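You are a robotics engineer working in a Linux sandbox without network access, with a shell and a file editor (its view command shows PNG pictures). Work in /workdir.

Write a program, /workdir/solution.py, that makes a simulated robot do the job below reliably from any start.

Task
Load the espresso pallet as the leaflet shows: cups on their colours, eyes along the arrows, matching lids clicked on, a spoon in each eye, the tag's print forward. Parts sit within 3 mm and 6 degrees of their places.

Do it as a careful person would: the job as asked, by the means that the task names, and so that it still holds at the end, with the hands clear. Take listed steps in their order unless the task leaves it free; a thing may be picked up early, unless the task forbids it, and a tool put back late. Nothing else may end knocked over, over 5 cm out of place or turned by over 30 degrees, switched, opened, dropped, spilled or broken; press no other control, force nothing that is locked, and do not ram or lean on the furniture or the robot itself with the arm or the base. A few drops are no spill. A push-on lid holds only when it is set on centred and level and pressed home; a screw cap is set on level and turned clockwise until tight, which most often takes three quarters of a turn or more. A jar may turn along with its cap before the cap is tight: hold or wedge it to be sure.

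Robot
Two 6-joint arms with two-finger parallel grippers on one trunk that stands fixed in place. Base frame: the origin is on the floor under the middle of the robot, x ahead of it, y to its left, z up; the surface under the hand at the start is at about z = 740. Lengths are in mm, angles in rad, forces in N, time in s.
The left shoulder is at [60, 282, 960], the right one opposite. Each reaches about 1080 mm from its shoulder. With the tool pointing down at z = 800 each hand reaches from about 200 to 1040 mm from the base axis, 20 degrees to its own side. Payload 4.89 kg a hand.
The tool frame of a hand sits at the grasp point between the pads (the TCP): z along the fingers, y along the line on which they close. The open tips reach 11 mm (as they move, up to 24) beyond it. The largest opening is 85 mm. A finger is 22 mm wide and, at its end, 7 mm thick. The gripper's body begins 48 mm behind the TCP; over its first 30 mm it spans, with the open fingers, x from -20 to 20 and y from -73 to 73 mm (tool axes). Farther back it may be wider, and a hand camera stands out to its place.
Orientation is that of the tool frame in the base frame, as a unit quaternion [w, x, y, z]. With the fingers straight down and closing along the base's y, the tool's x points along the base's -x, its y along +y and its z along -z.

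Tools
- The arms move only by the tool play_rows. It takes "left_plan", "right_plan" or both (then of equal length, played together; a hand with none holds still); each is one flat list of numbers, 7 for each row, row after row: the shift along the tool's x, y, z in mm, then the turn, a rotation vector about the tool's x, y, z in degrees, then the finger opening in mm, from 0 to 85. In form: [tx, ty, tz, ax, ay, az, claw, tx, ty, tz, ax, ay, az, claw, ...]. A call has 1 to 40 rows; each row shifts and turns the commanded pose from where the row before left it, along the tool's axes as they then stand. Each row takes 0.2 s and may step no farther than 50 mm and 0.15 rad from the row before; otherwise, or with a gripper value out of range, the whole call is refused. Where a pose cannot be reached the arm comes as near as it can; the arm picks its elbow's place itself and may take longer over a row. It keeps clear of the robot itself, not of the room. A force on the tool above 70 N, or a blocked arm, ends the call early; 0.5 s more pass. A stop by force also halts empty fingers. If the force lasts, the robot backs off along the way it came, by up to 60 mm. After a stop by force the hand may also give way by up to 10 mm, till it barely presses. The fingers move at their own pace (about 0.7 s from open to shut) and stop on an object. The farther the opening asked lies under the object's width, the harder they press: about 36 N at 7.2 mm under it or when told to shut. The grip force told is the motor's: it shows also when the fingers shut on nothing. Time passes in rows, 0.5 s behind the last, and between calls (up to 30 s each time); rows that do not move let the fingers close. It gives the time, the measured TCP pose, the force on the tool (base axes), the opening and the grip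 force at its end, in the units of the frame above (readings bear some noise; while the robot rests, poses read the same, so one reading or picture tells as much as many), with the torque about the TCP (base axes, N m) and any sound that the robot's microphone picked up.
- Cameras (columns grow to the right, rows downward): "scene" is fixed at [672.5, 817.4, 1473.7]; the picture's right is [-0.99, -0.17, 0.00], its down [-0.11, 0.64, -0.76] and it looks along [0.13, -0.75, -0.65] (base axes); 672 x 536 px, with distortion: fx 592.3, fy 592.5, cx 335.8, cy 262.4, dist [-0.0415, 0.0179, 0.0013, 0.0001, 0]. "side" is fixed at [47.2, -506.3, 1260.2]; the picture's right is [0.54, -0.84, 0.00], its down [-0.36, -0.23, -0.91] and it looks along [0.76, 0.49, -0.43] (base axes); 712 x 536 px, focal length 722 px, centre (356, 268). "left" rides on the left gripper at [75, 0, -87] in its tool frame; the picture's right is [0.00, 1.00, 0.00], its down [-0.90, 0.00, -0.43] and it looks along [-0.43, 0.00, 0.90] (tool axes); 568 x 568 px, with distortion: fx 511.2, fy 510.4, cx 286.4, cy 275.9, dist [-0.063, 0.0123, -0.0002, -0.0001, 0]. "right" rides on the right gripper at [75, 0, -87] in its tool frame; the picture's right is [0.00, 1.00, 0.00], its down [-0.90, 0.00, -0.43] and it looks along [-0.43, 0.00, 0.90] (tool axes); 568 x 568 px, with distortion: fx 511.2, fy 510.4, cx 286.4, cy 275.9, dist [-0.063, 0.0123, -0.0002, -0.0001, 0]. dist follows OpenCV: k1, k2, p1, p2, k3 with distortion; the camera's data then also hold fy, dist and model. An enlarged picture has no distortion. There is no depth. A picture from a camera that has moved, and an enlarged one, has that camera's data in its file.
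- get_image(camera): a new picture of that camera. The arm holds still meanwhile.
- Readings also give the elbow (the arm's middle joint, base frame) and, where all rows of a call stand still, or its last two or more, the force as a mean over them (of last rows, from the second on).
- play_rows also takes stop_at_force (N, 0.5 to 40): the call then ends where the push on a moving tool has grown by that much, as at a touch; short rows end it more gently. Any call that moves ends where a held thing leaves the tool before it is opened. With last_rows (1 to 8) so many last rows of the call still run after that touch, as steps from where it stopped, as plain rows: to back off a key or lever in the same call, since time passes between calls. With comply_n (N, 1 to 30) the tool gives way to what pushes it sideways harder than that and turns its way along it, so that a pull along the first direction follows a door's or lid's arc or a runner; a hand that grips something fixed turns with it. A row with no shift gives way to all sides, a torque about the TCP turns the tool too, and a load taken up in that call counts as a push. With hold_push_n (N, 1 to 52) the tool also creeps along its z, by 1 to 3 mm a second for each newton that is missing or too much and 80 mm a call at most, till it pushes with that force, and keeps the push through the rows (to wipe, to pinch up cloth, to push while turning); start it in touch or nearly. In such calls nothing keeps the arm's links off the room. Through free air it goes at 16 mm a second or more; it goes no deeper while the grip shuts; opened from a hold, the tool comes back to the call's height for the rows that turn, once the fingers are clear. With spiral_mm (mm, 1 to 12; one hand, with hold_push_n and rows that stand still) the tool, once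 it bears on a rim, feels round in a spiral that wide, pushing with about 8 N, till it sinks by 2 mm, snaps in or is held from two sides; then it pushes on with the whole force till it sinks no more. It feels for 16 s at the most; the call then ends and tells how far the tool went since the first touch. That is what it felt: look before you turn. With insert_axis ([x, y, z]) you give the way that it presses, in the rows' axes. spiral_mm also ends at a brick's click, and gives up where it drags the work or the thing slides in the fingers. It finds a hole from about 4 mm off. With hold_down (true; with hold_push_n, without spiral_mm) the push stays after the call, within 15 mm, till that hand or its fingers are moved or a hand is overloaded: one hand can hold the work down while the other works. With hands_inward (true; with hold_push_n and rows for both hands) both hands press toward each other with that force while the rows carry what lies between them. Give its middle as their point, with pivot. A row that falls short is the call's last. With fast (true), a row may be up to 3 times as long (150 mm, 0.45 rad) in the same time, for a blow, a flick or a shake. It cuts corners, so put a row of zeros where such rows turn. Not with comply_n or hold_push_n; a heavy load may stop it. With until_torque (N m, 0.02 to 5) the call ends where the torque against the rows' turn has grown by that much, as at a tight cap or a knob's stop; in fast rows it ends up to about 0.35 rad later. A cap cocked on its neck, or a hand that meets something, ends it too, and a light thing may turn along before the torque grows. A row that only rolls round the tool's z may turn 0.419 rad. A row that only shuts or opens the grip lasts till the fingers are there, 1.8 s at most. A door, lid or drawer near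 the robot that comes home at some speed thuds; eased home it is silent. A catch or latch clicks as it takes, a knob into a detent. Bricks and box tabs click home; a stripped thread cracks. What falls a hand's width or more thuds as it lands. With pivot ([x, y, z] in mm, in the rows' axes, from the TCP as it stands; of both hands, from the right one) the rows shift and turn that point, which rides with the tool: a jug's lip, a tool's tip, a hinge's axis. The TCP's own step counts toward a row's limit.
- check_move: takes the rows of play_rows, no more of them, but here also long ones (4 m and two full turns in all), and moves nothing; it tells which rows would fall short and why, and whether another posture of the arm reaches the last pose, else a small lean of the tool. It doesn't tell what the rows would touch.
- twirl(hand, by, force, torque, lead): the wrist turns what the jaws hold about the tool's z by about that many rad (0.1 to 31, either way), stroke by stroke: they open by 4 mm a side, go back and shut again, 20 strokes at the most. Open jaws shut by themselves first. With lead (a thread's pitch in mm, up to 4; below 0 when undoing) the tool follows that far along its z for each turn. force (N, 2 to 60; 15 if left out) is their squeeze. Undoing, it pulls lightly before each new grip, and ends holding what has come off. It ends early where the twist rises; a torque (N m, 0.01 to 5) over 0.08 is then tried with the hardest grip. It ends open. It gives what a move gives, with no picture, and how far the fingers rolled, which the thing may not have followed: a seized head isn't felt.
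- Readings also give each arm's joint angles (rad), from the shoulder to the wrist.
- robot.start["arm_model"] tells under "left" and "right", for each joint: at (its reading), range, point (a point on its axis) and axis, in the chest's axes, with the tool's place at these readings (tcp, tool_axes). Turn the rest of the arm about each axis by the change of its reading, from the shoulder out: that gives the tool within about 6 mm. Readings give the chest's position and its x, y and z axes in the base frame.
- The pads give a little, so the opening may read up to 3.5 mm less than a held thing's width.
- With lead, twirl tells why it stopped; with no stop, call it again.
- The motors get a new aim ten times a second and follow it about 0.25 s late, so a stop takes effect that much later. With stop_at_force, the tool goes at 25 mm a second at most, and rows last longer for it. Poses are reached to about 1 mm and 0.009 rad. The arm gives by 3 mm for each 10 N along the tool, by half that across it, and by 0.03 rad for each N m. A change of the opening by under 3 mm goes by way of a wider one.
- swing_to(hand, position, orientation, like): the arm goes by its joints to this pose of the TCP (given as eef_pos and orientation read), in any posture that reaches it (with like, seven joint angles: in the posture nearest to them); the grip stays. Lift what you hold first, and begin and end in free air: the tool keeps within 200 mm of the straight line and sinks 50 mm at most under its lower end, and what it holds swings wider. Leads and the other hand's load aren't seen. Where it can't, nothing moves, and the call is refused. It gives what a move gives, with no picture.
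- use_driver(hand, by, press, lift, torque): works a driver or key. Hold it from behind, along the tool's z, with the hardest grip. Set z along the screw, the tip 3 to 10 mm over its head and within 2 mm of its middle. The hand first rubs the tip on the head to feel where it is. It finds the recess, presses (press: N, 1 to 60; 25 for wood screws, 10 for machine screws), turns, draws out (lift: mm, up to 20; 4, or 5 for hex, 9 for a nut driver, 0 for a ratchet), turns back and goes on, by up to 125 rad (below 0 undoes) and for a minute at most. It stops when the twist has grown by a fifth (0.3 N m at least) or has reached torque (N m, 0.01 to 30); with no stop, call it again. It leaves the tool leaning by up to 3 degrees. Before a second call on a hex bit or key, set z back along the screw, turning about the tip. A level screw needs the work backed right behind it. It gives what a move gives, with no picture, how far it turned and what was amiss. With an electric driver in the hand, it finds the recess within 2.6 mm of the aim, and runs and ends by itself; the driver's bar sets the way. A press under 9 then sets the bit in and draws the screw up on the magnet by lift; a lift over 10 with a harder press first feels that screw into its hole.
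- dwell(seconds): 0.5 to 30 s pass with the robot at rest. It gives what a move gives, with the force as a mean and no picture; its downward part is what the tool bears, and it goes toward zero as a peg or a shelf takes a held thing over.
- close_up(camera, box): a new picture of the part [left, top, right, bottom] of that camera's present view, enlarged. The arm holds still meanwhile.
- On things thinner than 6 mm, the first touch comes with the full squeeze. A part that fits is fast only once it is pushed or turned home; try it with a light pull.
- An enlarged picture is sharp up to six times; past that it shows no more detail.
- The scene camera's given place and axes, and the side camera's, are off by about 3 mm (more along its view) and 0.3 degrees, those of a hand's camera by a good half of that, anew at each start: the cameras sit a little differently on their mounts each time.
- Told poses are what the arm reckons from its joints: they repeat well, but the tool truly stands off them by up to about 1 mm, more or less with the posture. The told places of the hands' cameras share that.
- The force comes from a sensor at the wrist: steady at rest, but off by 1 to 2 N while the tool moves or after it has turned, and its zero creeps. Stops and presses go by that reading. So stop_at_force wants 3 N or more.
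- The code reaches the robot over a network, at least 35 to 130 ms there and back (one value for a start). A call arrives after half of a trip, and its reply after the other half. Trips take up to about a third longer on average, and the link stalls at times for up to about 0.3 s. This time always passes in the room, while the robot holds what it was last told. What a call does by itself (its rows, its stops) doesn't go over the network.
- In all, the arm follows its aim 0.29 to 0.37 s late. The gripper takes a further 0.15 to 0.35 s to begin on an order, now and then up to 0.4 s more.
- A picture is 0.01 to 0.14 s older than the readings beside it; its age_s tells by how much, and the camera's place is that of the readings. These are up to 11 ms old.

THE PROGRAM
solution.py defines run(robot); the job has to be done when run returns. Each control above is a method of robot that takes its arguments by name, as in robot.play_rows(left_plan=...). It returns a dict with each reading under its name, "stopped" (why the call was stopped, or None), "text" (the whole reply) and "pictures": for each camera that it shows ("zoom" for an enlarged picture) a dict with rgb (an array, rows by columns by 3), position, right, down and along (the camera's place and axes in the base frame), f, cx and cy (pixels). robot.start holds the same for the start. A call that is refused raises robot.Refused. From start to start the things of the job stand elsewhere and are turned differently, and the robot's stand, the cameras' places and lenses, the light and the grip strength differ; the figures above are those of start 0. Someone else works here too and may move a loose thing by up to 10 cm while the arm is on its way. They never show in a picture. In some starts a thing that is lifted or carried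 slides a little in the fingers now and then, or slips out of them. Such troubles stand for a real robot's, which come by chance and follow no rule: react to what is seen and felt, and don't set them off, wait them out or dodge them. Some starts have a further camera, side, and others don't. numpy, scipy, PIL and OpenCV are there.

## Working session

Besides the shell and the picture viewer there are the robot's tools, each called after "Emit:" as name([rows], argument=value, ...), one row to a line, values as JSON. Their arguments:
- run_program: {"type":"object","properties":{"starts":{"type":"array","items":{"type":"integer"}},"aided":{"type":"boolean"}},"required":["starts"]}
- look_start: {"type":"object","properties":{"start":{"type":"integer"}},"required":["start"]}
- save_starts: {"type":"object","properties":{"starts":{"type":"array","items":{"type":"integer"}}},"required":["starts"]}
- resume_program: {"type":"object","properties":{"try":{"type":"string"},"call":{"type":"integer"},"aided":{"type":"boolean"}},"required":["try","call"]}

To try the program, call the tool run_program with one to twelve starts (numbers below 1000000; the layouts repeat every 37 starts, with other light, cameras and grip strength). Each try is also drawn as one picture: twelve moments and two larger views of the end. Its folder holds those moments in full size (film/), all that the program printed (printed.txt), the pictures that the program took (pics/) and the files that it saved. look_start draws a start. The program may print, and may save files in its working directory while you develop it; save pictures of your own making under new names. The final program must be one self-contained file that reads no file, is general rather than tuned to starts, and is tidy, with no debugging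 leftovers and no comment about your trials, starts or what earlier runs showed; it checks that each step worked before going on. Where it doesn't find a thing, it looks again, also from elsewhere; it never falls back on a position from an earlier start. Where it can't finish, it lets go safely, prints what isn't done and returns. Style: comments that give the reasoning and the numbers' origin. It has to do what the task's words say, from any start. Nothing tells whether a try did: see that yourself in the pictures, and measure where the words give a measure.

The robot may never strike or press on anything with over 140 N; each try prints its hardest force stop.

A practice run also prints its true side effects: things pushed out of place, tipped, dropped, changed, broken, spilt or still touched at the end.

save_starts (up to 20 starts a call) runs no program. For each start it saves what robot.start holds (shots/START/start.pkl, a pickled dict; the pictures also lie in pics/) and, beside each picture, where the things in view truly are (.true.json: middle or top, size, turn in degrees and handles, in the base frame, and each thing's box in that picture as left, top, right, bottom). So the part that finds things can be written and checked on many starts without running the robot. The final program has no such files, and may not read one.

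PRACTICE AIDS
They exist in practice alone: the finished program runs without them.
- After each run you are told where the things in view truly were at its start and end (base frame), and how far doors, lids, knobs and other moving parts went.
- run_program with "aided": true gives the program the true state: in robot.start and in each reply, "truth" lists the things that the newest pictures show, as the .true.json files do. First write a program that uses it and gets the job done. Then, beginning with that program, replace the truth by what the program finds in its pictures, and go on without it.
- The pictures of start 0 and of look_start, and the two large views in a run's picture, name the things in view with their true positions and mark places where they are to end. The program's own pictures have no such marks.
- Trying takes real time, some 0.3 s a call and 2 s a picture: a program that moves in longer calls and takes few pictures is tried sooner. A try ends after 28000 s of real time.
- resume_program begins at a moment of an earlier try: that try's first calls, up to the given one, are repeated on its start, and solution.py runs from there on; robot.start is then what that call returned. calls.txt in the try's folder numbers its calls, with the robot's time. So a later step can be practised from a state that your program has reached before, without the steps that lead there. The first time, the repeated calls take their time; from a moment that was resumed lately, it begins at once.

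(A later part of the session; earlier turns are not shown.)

View /workdir/v/z41.png

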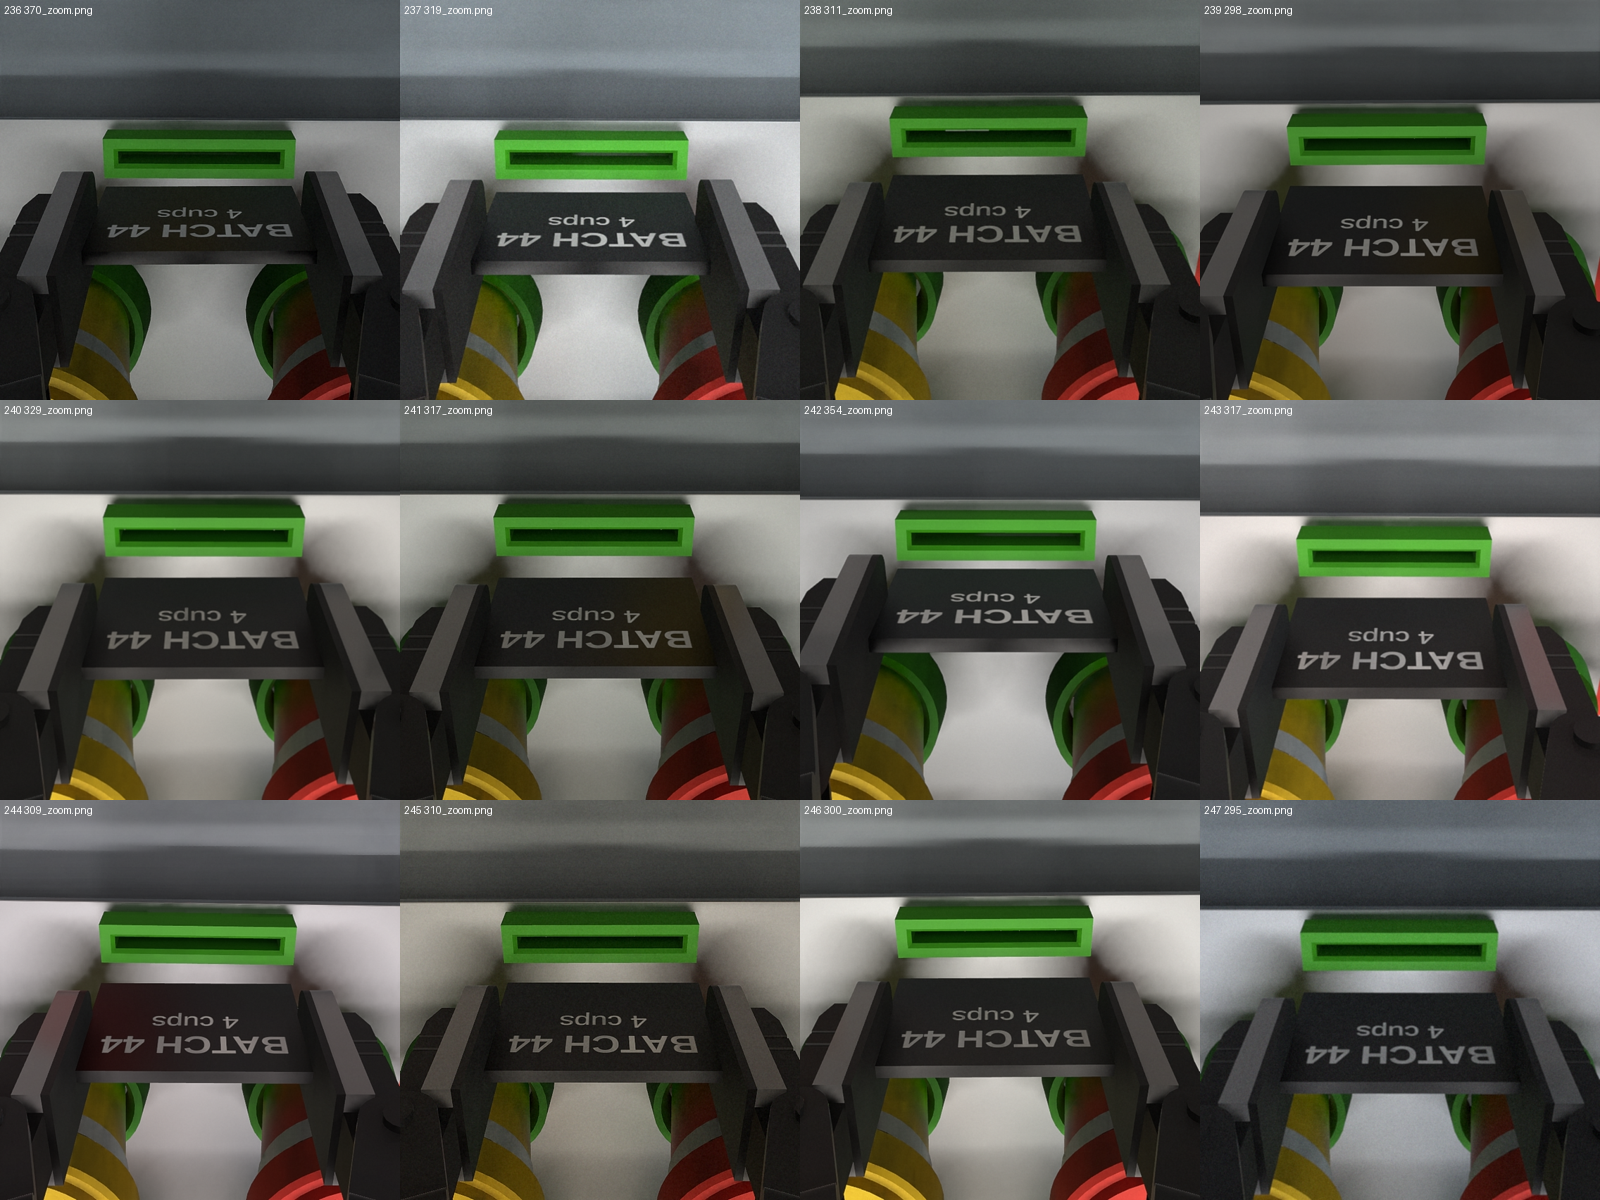

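View /workdir/v/l41.png

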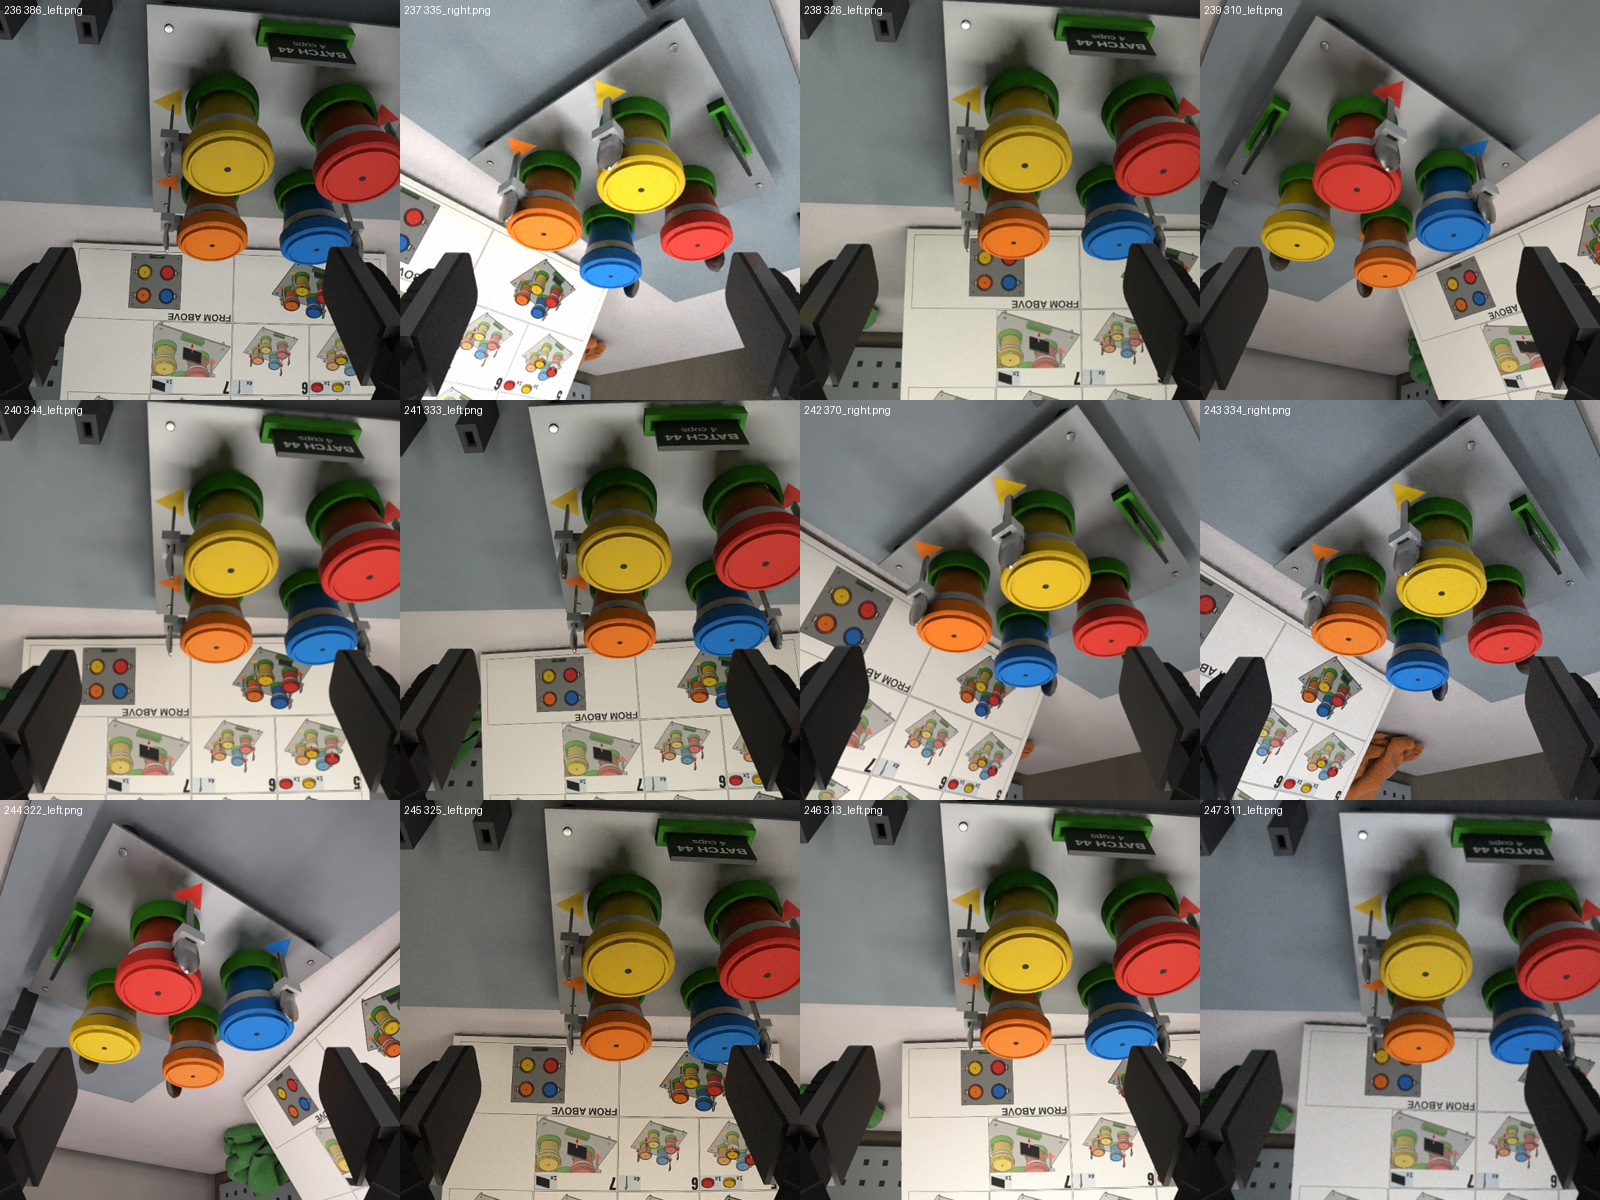

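```bash
cd /workdir && sed -n 620,1180p solution.py
```

```text
        pull = np.column_stack([normals, -(normals * p[:, :2]).sum(1) / p[:, 2]])
        pull = (view.f / p[:, 2:] * pull) @ view.camera[:3, :3].T
        slopes = np.hstack([pull @ axes, np.cross(points - centre, pull) @ axes])
        step, spread = np.zeros(6), max(reach / 4, 0.8)
        for loose in (3, 1.5, 1, 1):
            weights = strengths / (1 + ((offsets - slopes @ step) / (loose * spread)) ** 2) ** 2
            weighted = slopes.T * weights / spread ** 2
            step = np.linalg.solve(weighted @ slopes + np.diag(doubt ** -2),
                                   weighted @ offsets - total / doubt ** 2)
        total += step
        spin = Rotation.from_rotvec(axes @ step[3:]).as_matrix()
        frame = pose(centre + axes @ step[:3], spin) @ pose(-centre) @ frame
    return frame, float(np.mean((strengths * (np.abs(offsets) < 1.8))[:count])), count


def support(view, outline, frame, own=(), others=(), reach=2.5):
    """Share and number of the outline's visible points that lie on edges just as it stands."""
    edges = visible_edges(view, outline, frame, own, others)
    if len(edges[0]) < 4:
        return 0.0, 0
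    _, offsets, strengths = match_edges(view, frame, edges, reach)
    return float(np.mean(strengths * (np.abs(offsets) < 0.75 * reach))), len(offsets)


# ---------------------------------------------------------------- what is known of the bench

class Part:
    """A cup, lid, spoon or the tag. Its colour is that of the cup which it belongs to."""

    def __init__(self, kind, colour=None, frame=None):
        self.kind, self.colour, self.frame = kind, colour, frame
        self.eye_seen = self.touched = self.clicked = False
        self.tries = 0
        # Where it was lost, where the fingers last shut on nothing, and, for a fallen spoon or
        # tag, from where it was last seen.
        self.last = self.missed = self.seen_from = None

    def __str__(self):
        return f"{self.colour} {self.kind}" if self.colour else self.kind

    def solids(self, frame=None):
        frame = self.frame if frame is None else frame
        return [] if frame is None else [solid.at(frame) for solid in SHAPES[self.kind]]

    def middle(self):
        return apply(self.frame, MIDDLES[self.kind])

    def lose(self):
        self.last, self.frame = self.middle(), None
        self.touched = self.clicked = False


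@functools.lru_cache(None)
def skin(kind, spacing=7.0):
    return np.vstack([surface_points(solid, spacing) for solid in SHAPES[kind]])


# No hand can turn a part right over. A cup is laid on its side first, resting on its eye. A lid is
# let go at 56 degrees and falls on its skirt, since its balance is at about 72. Both are let go
# as high up as it takes to keep the leaning hand's fingers and camera off the board.
HALFWAY = {"cup": [(turn(Y, 83) @ turn(Z, roll), 6) for roll in (68, -68)],
           "lid": [(turn(Y, 56) @ turn(Z, roll), 24) for roll in (0, 45, 90, 135)]}


class Bench:
    """The pallet, the leaflet and the parts. A part's frame is None while it is lost or held."""

    def __init__(self, pallet):
        self.pallet, self.leaflet = pallet, None
        # The sides and tool poses that were tried since a part was last put down.
        self.tried = []
        self.floors = [solid.at(pallet) for solid in (TABLE, BOARD, PLATE)]
        self.fittings = [solid.at(pallet) for solid in PALLET[1:] + SPOON_HOLDERS + [TAG_HOLDER]]
        self.room = [solid.at(pallet) for solid in ROOM]
        self.cups = {colour: Part("cup", colour) for colour in RINGS}
        self.lids = {colour: Part("lid", colour) for colour in RINGS}
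        # The holders stand to the right, so the nearest two serve the cups on the left.
        self.spoons = [Part("spoon", colour, pallet @ place)
                       for colour, place in zip(("blue", "red", "orange", "yellow"), SPOON_PLACES)]
        self.tag = Part("tag", None, pallet @ TAG_PLACE)
        self.parts = [*self.cups.values(), *self.lids.values(), *self.spoons, self.tag]

    def loose_solids(self, *without):
        return [solid for part in self.parts if part not in without for solid in part.solids()]

    def stand(self):
        return [] if self.leaflet is None else [LEAFLET.at(self.leaflet)]

    def obstacles(self, *without):
        return self.fittings + self.room + self.stand() + self.loose_solids(*without)

    def level(self, points):
        """The height of the table, board or plate under each point; beside them, the table's."""
        p = apply(inv(self.pallet), points)[..., :2]
        top = np.full(p.shape[:-1], TABLE_TOP)
        for solid in (BOARD, PLATE):
            top[((p > solid.low[:2]) & (p < solid.high[:2])).all(-1)] = solid.high[2]
        return top + self.pallet[2, 3]

    def gap_below(self, kind, frame):
        points = apply(frame, skin(kind))
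        return (points[:, 2] - self.level(points)).min()

    def set_down(self, kind, frame, way=-Z):
        """The pose moved along a way till the part just touches what lies below."""
        for _ in range(2):
            frame = pose(way / -way[2] * self.gap_below(kind, frame)) @ frame
        return frame

    def goals(self, part):
        """The poses in which a part is where the leaflet shows it."""
        if part.kind == "cup":
            return [self.pallet @ ring_place(part.colour)]
        if part.kind == "tag":
            return [self.pallet @ SLOT_PLACE]
        cup = self.cups[part.colour].frame
        if part.kind == "spoon":
            return [cup @ SPOON_SEAT]
        return [cup @ shift(0, 0, LID_SEAT) @ turn(Z, yaw) for yaw in ALL_ROUND]

    def misfit(self, part):
        """How far a part is from its place, in mm and degrees."""
        if part.frame is None or (part.colour and self.cups[part.colour].frame is None):
            return np.inf, np.inf
        off = inv(self.goals(part)[0]) @ part.frame
        middle = np.array(MIDDLES[part.kind])
        # A lid is round and a spoon is squared where it hangs, so of them only the lean counts.
        turned = tilt(off) if part.kind in ("lid", "spoon") else np.degrees(rotation_angle(off))
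        return length(apply(off, middle) - middle), turned

    def wariness(self, side, tools):
        """The cost of tool poses that have failed more than once, so that plans turn to others."""
        repeats = sum((length(tools[..., :3, 3] - tool[:3, 3]) < 15)
                      & ((tools[..., :3, :3] * tool[:3, :3]).sum((-1, -2)) > 2.9)
                      for whose, tool in self.tried if whose == side)
        return 2.5 * np.maximum(repeats - 1, 0)

    def way_round(self, start, end):
        """Points that lead from one side of the pallet to the other in front of it."""
        a, b = apply(inv(self.pallet), [start, end])
        if min(a[1], b[1]) > 20 or max(a[1], b[1]) < -20 or abs(b[1]) < 20:
            return []
        points = [(-138, 140 * np.sign(a[1]), 0)] * int(a[0] > -120 and abs(a[1]) > 50)
        return apply(self.pallet, points + [(-138, 180 * np.sign(b[1]), 0)])

    def way_out(self, part):
        """The shortest shift that draws a part out from under the plate, which stands on feet."""
        points = apply(inv(self.pallet) @ part.frame, skin(part.kind))
        under = points[(PLATE.distance(points) < 3) & (points[:, 2] < -10)]
        steps = [way * (np.abs(way) @ PLATE.high + 5 - (under @ way).min())
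                 for way in (X, -X, Y, -Y) if len(under)]
        return self.pallet[:3, :3] @ min(steps, key=length, default=np.zeros(3))

    def free_spots(self, part):
        """Up to three level spots on each side of the pallet with room for a cup and the hand."""
        solids, spots = self.obstacles(part) + self.floors[2:], []
        for side in (1, -1):
            points = apply(self.pallet, grid(np.arange(-105, 76, 15),
                                             side * np.arange(160, 450, 15), [0]))
            points[:, 2] = self.level(points)
            even = (self.level(points[:, None] + circle(48, 0, 8)) == points[:, 2:]).all(1)
            room = np.min([solid.distance(points + 10 * Z) for solid in solids], 0) * even
            # Beyond 75 mm more room is of no use, and nearer the middle both arms reach.
            worth = np.minimum(room, 75) - 0.04 * length((points - self.pallet[:3, 3] + 100 * X))
            worth[room < 52] = -np.inf
            for _ in range(3):
                if np.isfinite(worth.max()):
                    spots.append(points[worth.argmax()])
                    worth[length(points - spots[-1]) < 65] = -np.inf
        return spots

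    def stops(self, part, frame):
        """The poses in which a part that now has this one may be set down to be gripped anew."""
        if part.kind in ("spoon", "tag"):
            places = [self.pallet @ place
                      for place in (SPOON_PLACES if part.kind == "spoon" else [TAG_PLACE])]
            taken = [other.frame[:3, 3] for other in self.spoons
                     if other is not part and other.frame is not None]
            return [place @ turn(Z, yaw) for place in places for yaw in (0, 180)
                    if all(length(place[:3, 3] - point) > 10 for point in taken)]
        attitudes = [(np.eye(4), 0)]
        if tilt(frame) > 40:
            attitudes.append((pose(rotation=frame[:3, :3]), 0))
        if tilt(frame) > (110 if part.kind == "cup" else 40):
            attitudes += HALFWAY[part.kind]
        centred = inv(pose(MIDDLES[part.kind]))
        return [shift(0, 0, height)
                @ self.set_down(part.kind, pose(spot) @ turn(Z, yaw) @ attitude @ centred)
                for spot in self.free_spots(part) for attitude, height in attitudes
                for yaw in range(0, 360, 30)]

# ---------------------------------------------------------------- finding things

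def camera_mount(picture):
    """How well a hand camera's picture shows the open fingertips, and how it sits by that."""
    view = View(picture)
    # Rounded corners put the outline this far from the tips as a true camera sees them.
    bias = shift(-0.9, 0.1, 0.3)
    # A camera may be 5 mm off its told place; from that far, a fit catches on the pads' edges.
    starts = [view.told @ pose(step) @ inv(CAMERA) @ bias
              for step in grid([0], [0, -3, 3], [0, -5, 5])]
    found, share, _ = max((fit(view, tips_outline, start, [5, 5, 5, 0, 0, 0], 5)
                           for start in starts), key=lambda result: result[1])
    return share, inv(CAMERA) @ bias @ inv(found) @ view.told


def marked(view, colour):
    """1 where a pixel bears the colour, 0 where not. Warm light tints the table up to 0.2."""
    return np.clip((view.tint(colour) - 0.22) / 0.2, 0, 1)


def find_pallet(view):
    """Look for the four green rings and the slot in a plan of the table, then fit the outline."""
    step, xs, ys = 2, np.arange(450, 1200, 2), np.arange(-450, 450, 2)
    points = grid(xs, ys, [PLATE_HEIGHT + RING_HEIGHT / 2])
    pixels = view.project(points).reshape(len(xs), len(ys), 2).astype(np.float32)
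    plan = cv2.remap(marked(view, "green"), pixels, None, cv2.INTER_LINEAR)
    span = np.arange(-120, 121, step)
    best = 0.35, None
    for yaw in range(-30, 31, 3):
        p = apply(turn(Z, -yaw), grid(span, span, [5]))
        green = SLOT.distance(p) < 0
        for centre in RINGS.values():
            green |= np.abs(length(p[:, :2] - centre) - RING_RADII[1] + 2) < 4
        # All of the pattern green scores 1; green beside it, as of a cloth, counts against.
        pattern = green / green.sum() - 2 * ~green / (~green).sum()
        scores = cv2.matchTemplate(plan, np.float32(pattern).reshape(len(span), -1), cv2.TM_CCORR)
        i, j = np.unravel_index(scores.argmax(), scores.shape)
        if scores[i, j] > best[0]:
            best = scores[i, j], shift(xs[i] + 120, ys[j] + 120, PLATE_HEIGHT) @ turn(Z, yaw)
    if best[1] is None:
        return None
    found, share, count = fit(view, pallet_outline, best[1], [6, 6, 0, 0, 0, 3], 7, own=PALLET)
    return found if share > 0.5 and count > 100 else None


def find_leaflet(view, bench):
    """Try places for the stand behind the board and fit the white sheet's outline from there."""
    def brightness_step(frame):
        points, _, outward, _ = visible_edges(view, leaflet_outline, frame, (), ())
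        inner, outer = (view.colours(apply(frame, points + d * outward)).min(1) for d in (-8, 8))
        return np.minimum(np.log((inner + 0.02) / (outer + 0.02)), 0.4).sum()

    places = [bench.pallet @ shift(x, y, TABLE_TOP) @ turn(Z, yaw) for x in range(140, 330, 12)
              for y in range(-120, 121, 12) for yaw in range(-16, 17, 4)]
    fits = [fit(view, leaflet_outline, place, [15, 15, 0, 0, 0, 4], 16)
            for place in sorted(places, key=brightness_step)[-3:]]
    found, share, _ = max(fits, key=lambda result: result[1] * result[2])
    return found if share > 0.45 else None


def grown(mask, pixels):
    size = 2 * int(round(pixels)) + 1
    return cv2.dilate(mask, cv2.getStructuringElement(cv2.MORPH_ELLIPSE, (size, size)))


def silhouette(view, kind, frame, corner, size):
    """Where in a window a cup or lid shows its colour, and where there should be none of it."""
    def filled(*points):
        canvas = np.zeros(size, np.uint8)
        paint(canvas, view.project(apply(frame, np.vstack(points))) - corner, 1)
        return canvas

    body = either = filled(SHAPES[kind][0].corners())
    weights = body
    if kind == "cup":
        low, high = (circle(CUP_BODY.radius(z), z, 24) for z in BAND)
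        foot, rim = circle(CUP_FOOT, 0, 24), circle(CUP_RIM, CUP_HEIGHT, 24)
        eye = apply(inv(frame), view.eye) - CUP_HEIGHT * Z
        if eye[2] > 0:
            # The inside is grey. Seen from within 40 degrees of the axis the glossy wall pales
            # as well, and little but the thin rim keeps its colour.
            inside = filled(circle(CUP_RIM - CUP_WALL, CUP_HEIGHT, 24))
            either = (body & ~filled(low, rim) | filled(high, rim)) & ~inside
            weights = np.maximum(either * np.clip((angle(eye, Z) - 22) / 18, 0, 1),
                                 filled(rim) & ~inside)
        else:
            weights = either = body & ~filled(foot, high) | filled(foot, low)
    # Blur spreads colour by a pixel or two, and the pose is only a guess.
    scale = view.scale(frame[:3, 3])
    blank = grown(body, 2 + 7 * scale) & ~grown(either, 1.5 + 1.2 * scale)
    return weights.astype(np.float32), blank.astype(np.float32)


def window(image, centre, half):
    move = np.float32([[1, 0, half - centre[0]], [0, 1, half - centre[1]]])
    return cv2.warpAffine(image, move, (2 * half + 1,) * 2)


def best_spot(view, scores, frame, middle):
    """The best of the scores for shifts in the picture, and the pose moved on its level by that."""
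    row, column = np.unravel_index(scores.argmax(), scores.shape)
    pixel = view.project(middle) + (column, row) - len(scores) // 2
    return scores[row, column], pose(view.on_level(pixel, middle[2]) - middle) @ frame


def best_overlap(view, part, frame, hidden, play):
    """How well the colour's pixels fill a pose's silhouette, and the pose moved to the best spot.

    The silhouette may move by play pixels. A full match scores 1; colour beside it counts against.
    """
    middle = apply(frame, MIDDLES[part.kind])
    half = int(min(50 * view.scale(middle), 250))
    centre = np.round(view.project(middle))
    colour, blank = silhouette(view, part.kind, frame, centre - half, (2 * half + 1,) * 2)
    seen = window(1 - hidden, centre, half + play)
    found = window(marked(view, part.colour), centre, half + play) * seen
    scores = ((cv2.matchTemplate(grown(found, view.scale(middle)), colour, cv2.TM_CCORR)
               - 2 * cv2.matchTemplate(found, blank, cv2.TM_CCORR))
              / (0.7 * cv2.matchTemplate(seen, colour, cv2.TM_CCORR) + 0.3 * colour.sum() + 1))
    return best_spot(view, scores, frame, middle)


# A cup stands either way up, lies on its wall (which slopes by 7 degrees) or leans on its eye.
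ATTITUDES = {"cup": [[np.eye(4)], [turn(X, 180)]]
             + [[turn(Z, yaw) @ turn(Y, lean) @ turn(Z, roll) for yaw in ALL_ROUND]
                for lean, roll in ((83, 180), (57, 0))],
             "lid": [[np.eye(4)]]}


def refit(view, part, frame, doubt, reach, others=(), axes=None):
    """Fit a part's outline: its pose, and the share of the outline that was found."""
    own = SHAPES[part.kind][:None if part.eye_seen else 1]
    # The lid's creases are about 1 mm apart and blur into one below 2 pixels to the millimetre.
    detail = lid_creases if part.kind == "lid" and view.scale(frame[:3, 3]) > 2 else None
    found, share, count = fit(view, part_outline(part, frame), frame, doubt, reach,
                              MIDDLES[part.kind], own, others, axes, detail)
    if part.kind in ("cup", "lid"):
        # The outline is round, so any turn about the part's own axis is no more than drift.
        found = pose(found[:3, 3], aligned(frame, found[:3, 2])[:3, :3])
    return found, share * min(count / (25 if part.kind == "spoon" else 40), 1)


def settle(view, bench, part, frame, others):
    """Fit a cup or lid. Unless it sits on some other thing, what lies below gives its height."""
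    if bench.gap_below(part.kind, frame) > 5:
        return refit(view, part, frame, [2, 2, 1.5, 3, 3, 3], 4, others)
    middle = MIDDLES[part.kind]
    frame, _ = refit(view, part, frame, [8, 8, 4, 8, 8, 8], 6, others)
    way = unit(apply(frame, middle) - view.eye)
    leaning = frame
    for _ in range(2):
        leaning, share = refit(view, part, bench.set_down(part.kind, leaning, way),
                               [4, 4, 0.5, 4, 4, 4], 2, others)
    leaning = bench.set_down(part.kind, leaning, way)
    lean = min(tilt(leaning), 180 - tilt(leaning))
    if lean > 20:
        return leaning, share
    level = bench.set_down(part.kind, aligned(frame, np.sign(frame[2, 2]) * Z, middle), way)
    level, level_share = refit(view, part, level, [4, 4, 0, 0, 0, 0], 3, others)
    # A slight lean needs an edge to lean on; elsewhere only a clearly better fit speaks for it.
    foot = apply(leaning, circle(SHAPES[part.kind][0].radii[0] + 2, 0, 16))
    handicap = -0.03 if np.ptp(bench.level(foot)) > 0 else 0.12
    if lean > 4 and share > level_share + handicap:
        return leaning, share
    return level, level_share


def sureness(view, part, frame, share, others):
    """From 0 to 1: how well both the outline and the colour bear out a pose."""
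    hidden = view.cover(view.fingers + [solid for solid in others if length(
        solid.centre - view.eye) < length(apply(frame, MIDDLES[part.kind]) - view.eye)])
    return share * max(best_overlap(view, part, frame, hidden.astype(np.float32), 1)[0], 0)


def explain(view, bench, part, point, play):
    """The pose near a point that best explains the colour there, and how sure it is."""
    others = bench.fittings + bench.loose_solids(part)
    hidden = view.cover(view.fingers).astype(np.float32)
    way, best = unit(point - view.eye), (0.0, None)
    for family in ATTITUDES[part.kind]:
        frames = [bench.set_down(part.kind, pose(point) @ attitude @ inv(pose(MIDDLES[part.kind])),
                                 way) for attitude in family]
        score, frame = max((best_overlap(view, part, frame, hidden, play) for frame in frames),
                           key=lambda match: match[0])
        if score > 0.35:
            frame = bench.set_down(part.kind, frame, way)
            frame, share = settle(view, bench, part, frame, others)
            best = max(best, (sureness(view, part, frame, share, others), frame),
                       key=lambda find: find[0])
    return best


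def spot(view, bench, colour):
    """Search a picture for this colour's cup and lid: a list of (sureness, part, pose)."""
    seen = (marked(view, colour) * (1 - view.cover(view.fingers)) > 0.5).astype(np.uint8)
    level = bench.pallet[2, 3]
    # Growing the patches joins a cup's two halves across its 8 mm band.
    count, labels = cv2.connectedComponents(
        grown(seen, min(5 * view.scale(view.on_level(view.centre, level)), 25)))
    finds = []
    for label in range(1, count):
        pixels = np.argwhere((labels == label) & (seen > 0))[:, ::-1]
        point = view.on_level(pixels.mean(0), level)
        scale = view.scale(point)
        extent = np.ptp(pixels, axis=0).max()
        # An arrow, 26 mm long, is too small for a part; and the leaflet only shows parts.
        if (extent < 32 * scale or bench.floors[0].distance(point) > 80
                or any(solid.hides(point[None], view.eye)[0] for solid in bench.stand())):
            continue
        play = int(max(extent / 2, 30 * scale))
        rivals = [(part, *explain(view, bench, part, point, play))
                  for part in (bench.cups[colour], bench.lids[colour])]
        part, sure, frame = max(rivals, key=lambda rival: rival[1])
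        if sure > 0:
            # Half a lid may pass for a cup, and a place that proved empty gives way to others.
            whole = view.shows(apply(frame, MIDDLES[part.kind]), border=20 * scale)[0]
            refuted = part.missed is not None and length(frame[:3, 3] - part.missed) < 20
            finds.append((sure * (1 if whole and not refuted else 0.7), part, frame))
    return finds


def turn_to_eye(view, frame, others, yaws=range(0, 360, 3)):
    """Turn a cup about its axis till its eye lies on the picture's edges; tell if it was seen.

    Missing edges count against a turn, so an eye that shows nowhere is taken to be hidden.
    """
    own, reach = SHAPES["cup"], max(1.6 * view.scale(frame[:3, 3]), 2.5)
    evidence = []
    for yaw in yaws:
        share, count = support(view, eye_outline, frame @ turn(Z, yaw), own, others, reach)
        evidence.append((share - 0.42) * count)
    frame = frame @ turn(Z, yaws[int(np.argmax(evidence))])
    found, share, count = fit(view, eye_outline, frame, [0.2, 0.2, 0.4, 0, 0, 4], 1.5,
                              own=own, others=others, axes=frame)
    return frame @ turn(Z, heading(inv(frame) @ found)), share > 0.6 and count >= 12


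def other_way_up(view, frame, others):
    """Whether a lid lies the other way up than this: only its top has a dot, a third as bright."""
    slant = angle(apply(inv(frame), view.eye), Z)
    facing = frame if slant < 90 else frame @ UPTURN["lid"]
    around, span = apply(facing, circle(9, LID_DOT, 12)), np.arange(-3, 3.1, 0.5)
    if 55 < slant < 125 or not view.shows(around, others).all():
        return False
    darkest = view.colours(apply(facing, grid(span, span, [LID_DOT]))).max(1).min()
    return (darkest < 0.6 * np.median(view.colours(around).max(1))) != (slant < 90)


def spot_on_cups(view, bench, lid):
    """The pose of a lid that lies on one of the cups, or None."""
    others = bench.obstacles(lid)
    for cup in bench.cups.values():
        if cup.frame is not None and tilt(cup.frame) < 10:
            frame, share = refit(view, lid, cup.frame @ shift(0, 0, LID_SEAT + 3),
                                 [5, 5, 3, 8, 8, 0], 7, others)
            if share > 0.5 and not other_way_up(view, frame, others):
                return frame
    return None


def fit_lidded(view, cup, lid, others):
    """The pose of a cup in its ring with its lid on, and whether its eye was seen.

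    The lid hides most of the cup, so the lid gives the place and the eye the turn.
    """
    seat = cup.frame @ shift(0, 0, LID_SEAT)
    frame, share = refit(view, lid, seat, [2, 2, 1, 0, 0, 0], 4, others)
    if share < 0.4:
        return cup.frame, False
    return turn_to_eye(view, frame @ shift(0, 0, -LID_SEAT), others + lid.solids(frame),
                       np.arange(-15, 15.1, 1.5))


def fit_pallet(view, bench, others):
    """The pallet as this view has it. Errors of arm and camera cancel in one view."""
    found, share, count = fit(view, pallet_outline, bench.pallet, [2, 2, 0, 0, 0, 0.15], 3,
                              own=PALLET, others=others)
    return found if share > 0.4 and count >= 25 else bench.pallet


def seat_error(view, bench, part):
    """What takes a view's errors out of a placed part's pose: it is measured against its seat."""
    if part.kind in ("cup", "tag"):
        return bench.pallet @ inv(fit_pallet(view, bench, bench.loose_solids()))
    cup, lid = bench.cups[part.colour], bench.lids[part.colour]
    return cup.frame @ inv(fit_lidded(view, cup, lid, bench.obstacles(cup, lid))[0])


def see_eye(view, bench, colour, more=()):
    """The pose of a lidded cup, refined so as to suit its eye rather than its lid."""
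    cup, lid = bench.cups[colour], bench.lids[colour]
    others = bench.obstacles(cup, lid) + list(more)
    frame, seen = fit_lidded(view, cup, lid, others)
    found, _, _ = fit(view, eye_outline, frame, [0.4, 0.4, 0, 0, 0, 1], 0.8,
                      own=SHAPES["cup"], others=others + lid.solids())
    return found if seen else frame, seen


def in_slot(view, bench, spoon, frame, more=()):
    """A spoon's pose moved to where this view has the holder or the eye that goes with it."""
    place = min((bench.pallet @ place for place in SPOON_PLACES),
                key=lambda place: length((place - frame)[:3, 3]))
    if length((place - frame)[:3, 3]) < 10:
        slot, share, _ = fit(view, holder_outline, place, [1.5, 1.5, 0.5, 0, 0, 0.3], 2,
                             others=bench.loose_solids() + list(more))
        slot = slot if share > 0.5 else place
    else:
        place, = bench.goals(spoon)
        slot = see_eye(view, bench, spoon.colour, more)[0] @ SPOON_SEAT
    return slot @ turn(Z, heading(inv(place) @ frame))


def see_tag(view, bench):
    """Fit the standing tag. The pallet's slot is so wide that it may tip by 8 degrees in it."""
    tag, others = bench.tag, bench.obstacles(bench.tag)
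    if np.greater(bench.misfit(tag), (10, 30)).any():
        return refit(view, tag, tag.frame, [1.5, 1.5, 0.5, 1, 1, 2], 3, others)
    # It tips about the slot's half height.
    pivot, slot = 5 * Z, fit_pallet(view, bench, bench.loose_solids()) @ SLOT_PLACE
    fits = [fit(view, tag_outline, slot @ pose(pivot) @ turn(Y, lean) @ pose(-pivot),
                [0.6, 1.2, 0.3, 0.5, 2, 1.5], 2, pivot, others=others) for lean in (0, -8, 8)]
    return max(fits, key=lambda result: result[1])[:2]


# ---------------------------------------------------------------- finding what has fallen

# A spoon lies on a face or, tipped 7 degrees by its bowl, on its edge. The tag lies flat or stands
# on a long or a short edge.
FALLEN = {"spoon": [turn(X, 88), turn(X, 83) @ turn(Z, 90)],
          "tag": [turn(Y, 90), np.eye(4), turn(X, 90)]}


def strange_edges(view, bench, part):
    """The directions of all edges that the known bench doesn't explain, as doubled angles.

    Doubling makes light on dark and dark on light the same: steel shows as either.
    """
    root = np.sqrt(view.image + 0.01)
    slope = (cv2.Sobel(root, -1, 1, 0) + 1j * cv2.Sobel(root, -1, 0, 1)) / 4
    field = (slope ** 2).sum(-1)
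    field /= np.abs(field) + 0.03 ** 2
    known = view.cover(view.fingers + bench.fittings + bench.stand() + bench.loose_solids(part))
    for floor in bench.floors:
        for points, *_ in box_edges(floor, view.eye, "any", 10):
            ahead = points[view.local(points)[:, 2] > 50]
            cv2.polylines(known, [np.int32(view.project(ahead))], False, 1)
    scale = view.scale(view.on_level(view.centre, bench.pallet[2, 3]))
    field *= 1 - grown(known, 2 * scale)
    return cv2.GaussianBlur(np.float32(np.dstack([field.real, field.imag])), (0, 0), 0.6 * scale)


def best_edges(view, field, part, frame, play):
    """As best_overlap, for a part without a colour: how well its outline lies along the edges.

    An edge that runs on past the part's ends is a shadow's or the table's, and counts against.
    """
    middle = apply(frame, MIDDLES[part.kind])
    half, centre = int(105 * view.scale(middle)), np.round(view.project(middle))
    edges = part_outline(part, frame)(apply(inv(frame), view.eye))
    points, tangents = (np.vstack([edge[k] for edge in edges]) for k in range(2))
    pattern = np.zeros((2 * half + 1, 2 * half + 1, 2), np.float32)
    for step, weight in ((0, 1), (-62, -0.5), (62, -0.5)):
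        placed = frame @ pose(step * (Z if part.kind == "spoon" else Y))
        pixels = view.project(apply(placed, points))
        along = unit(view.project(apply(placed, points + 0.2 * tangents)) - pixels) @ (1, 1j)
        doubled = -weight * along ** 2 / len(along)
        columns, rows = np.clip(np.round(pixels - centre + half).astype(int), 0, 2 * half).T
        np.add.at(pattern, (rows, columns), np.column_stack([doubled.real, doubled.imag]))
    scores = cv2.matchTemplate(window(field, centre, half + int(play * view.scale(middle))),
                               pattern, cv2.TM_CCORR)
```

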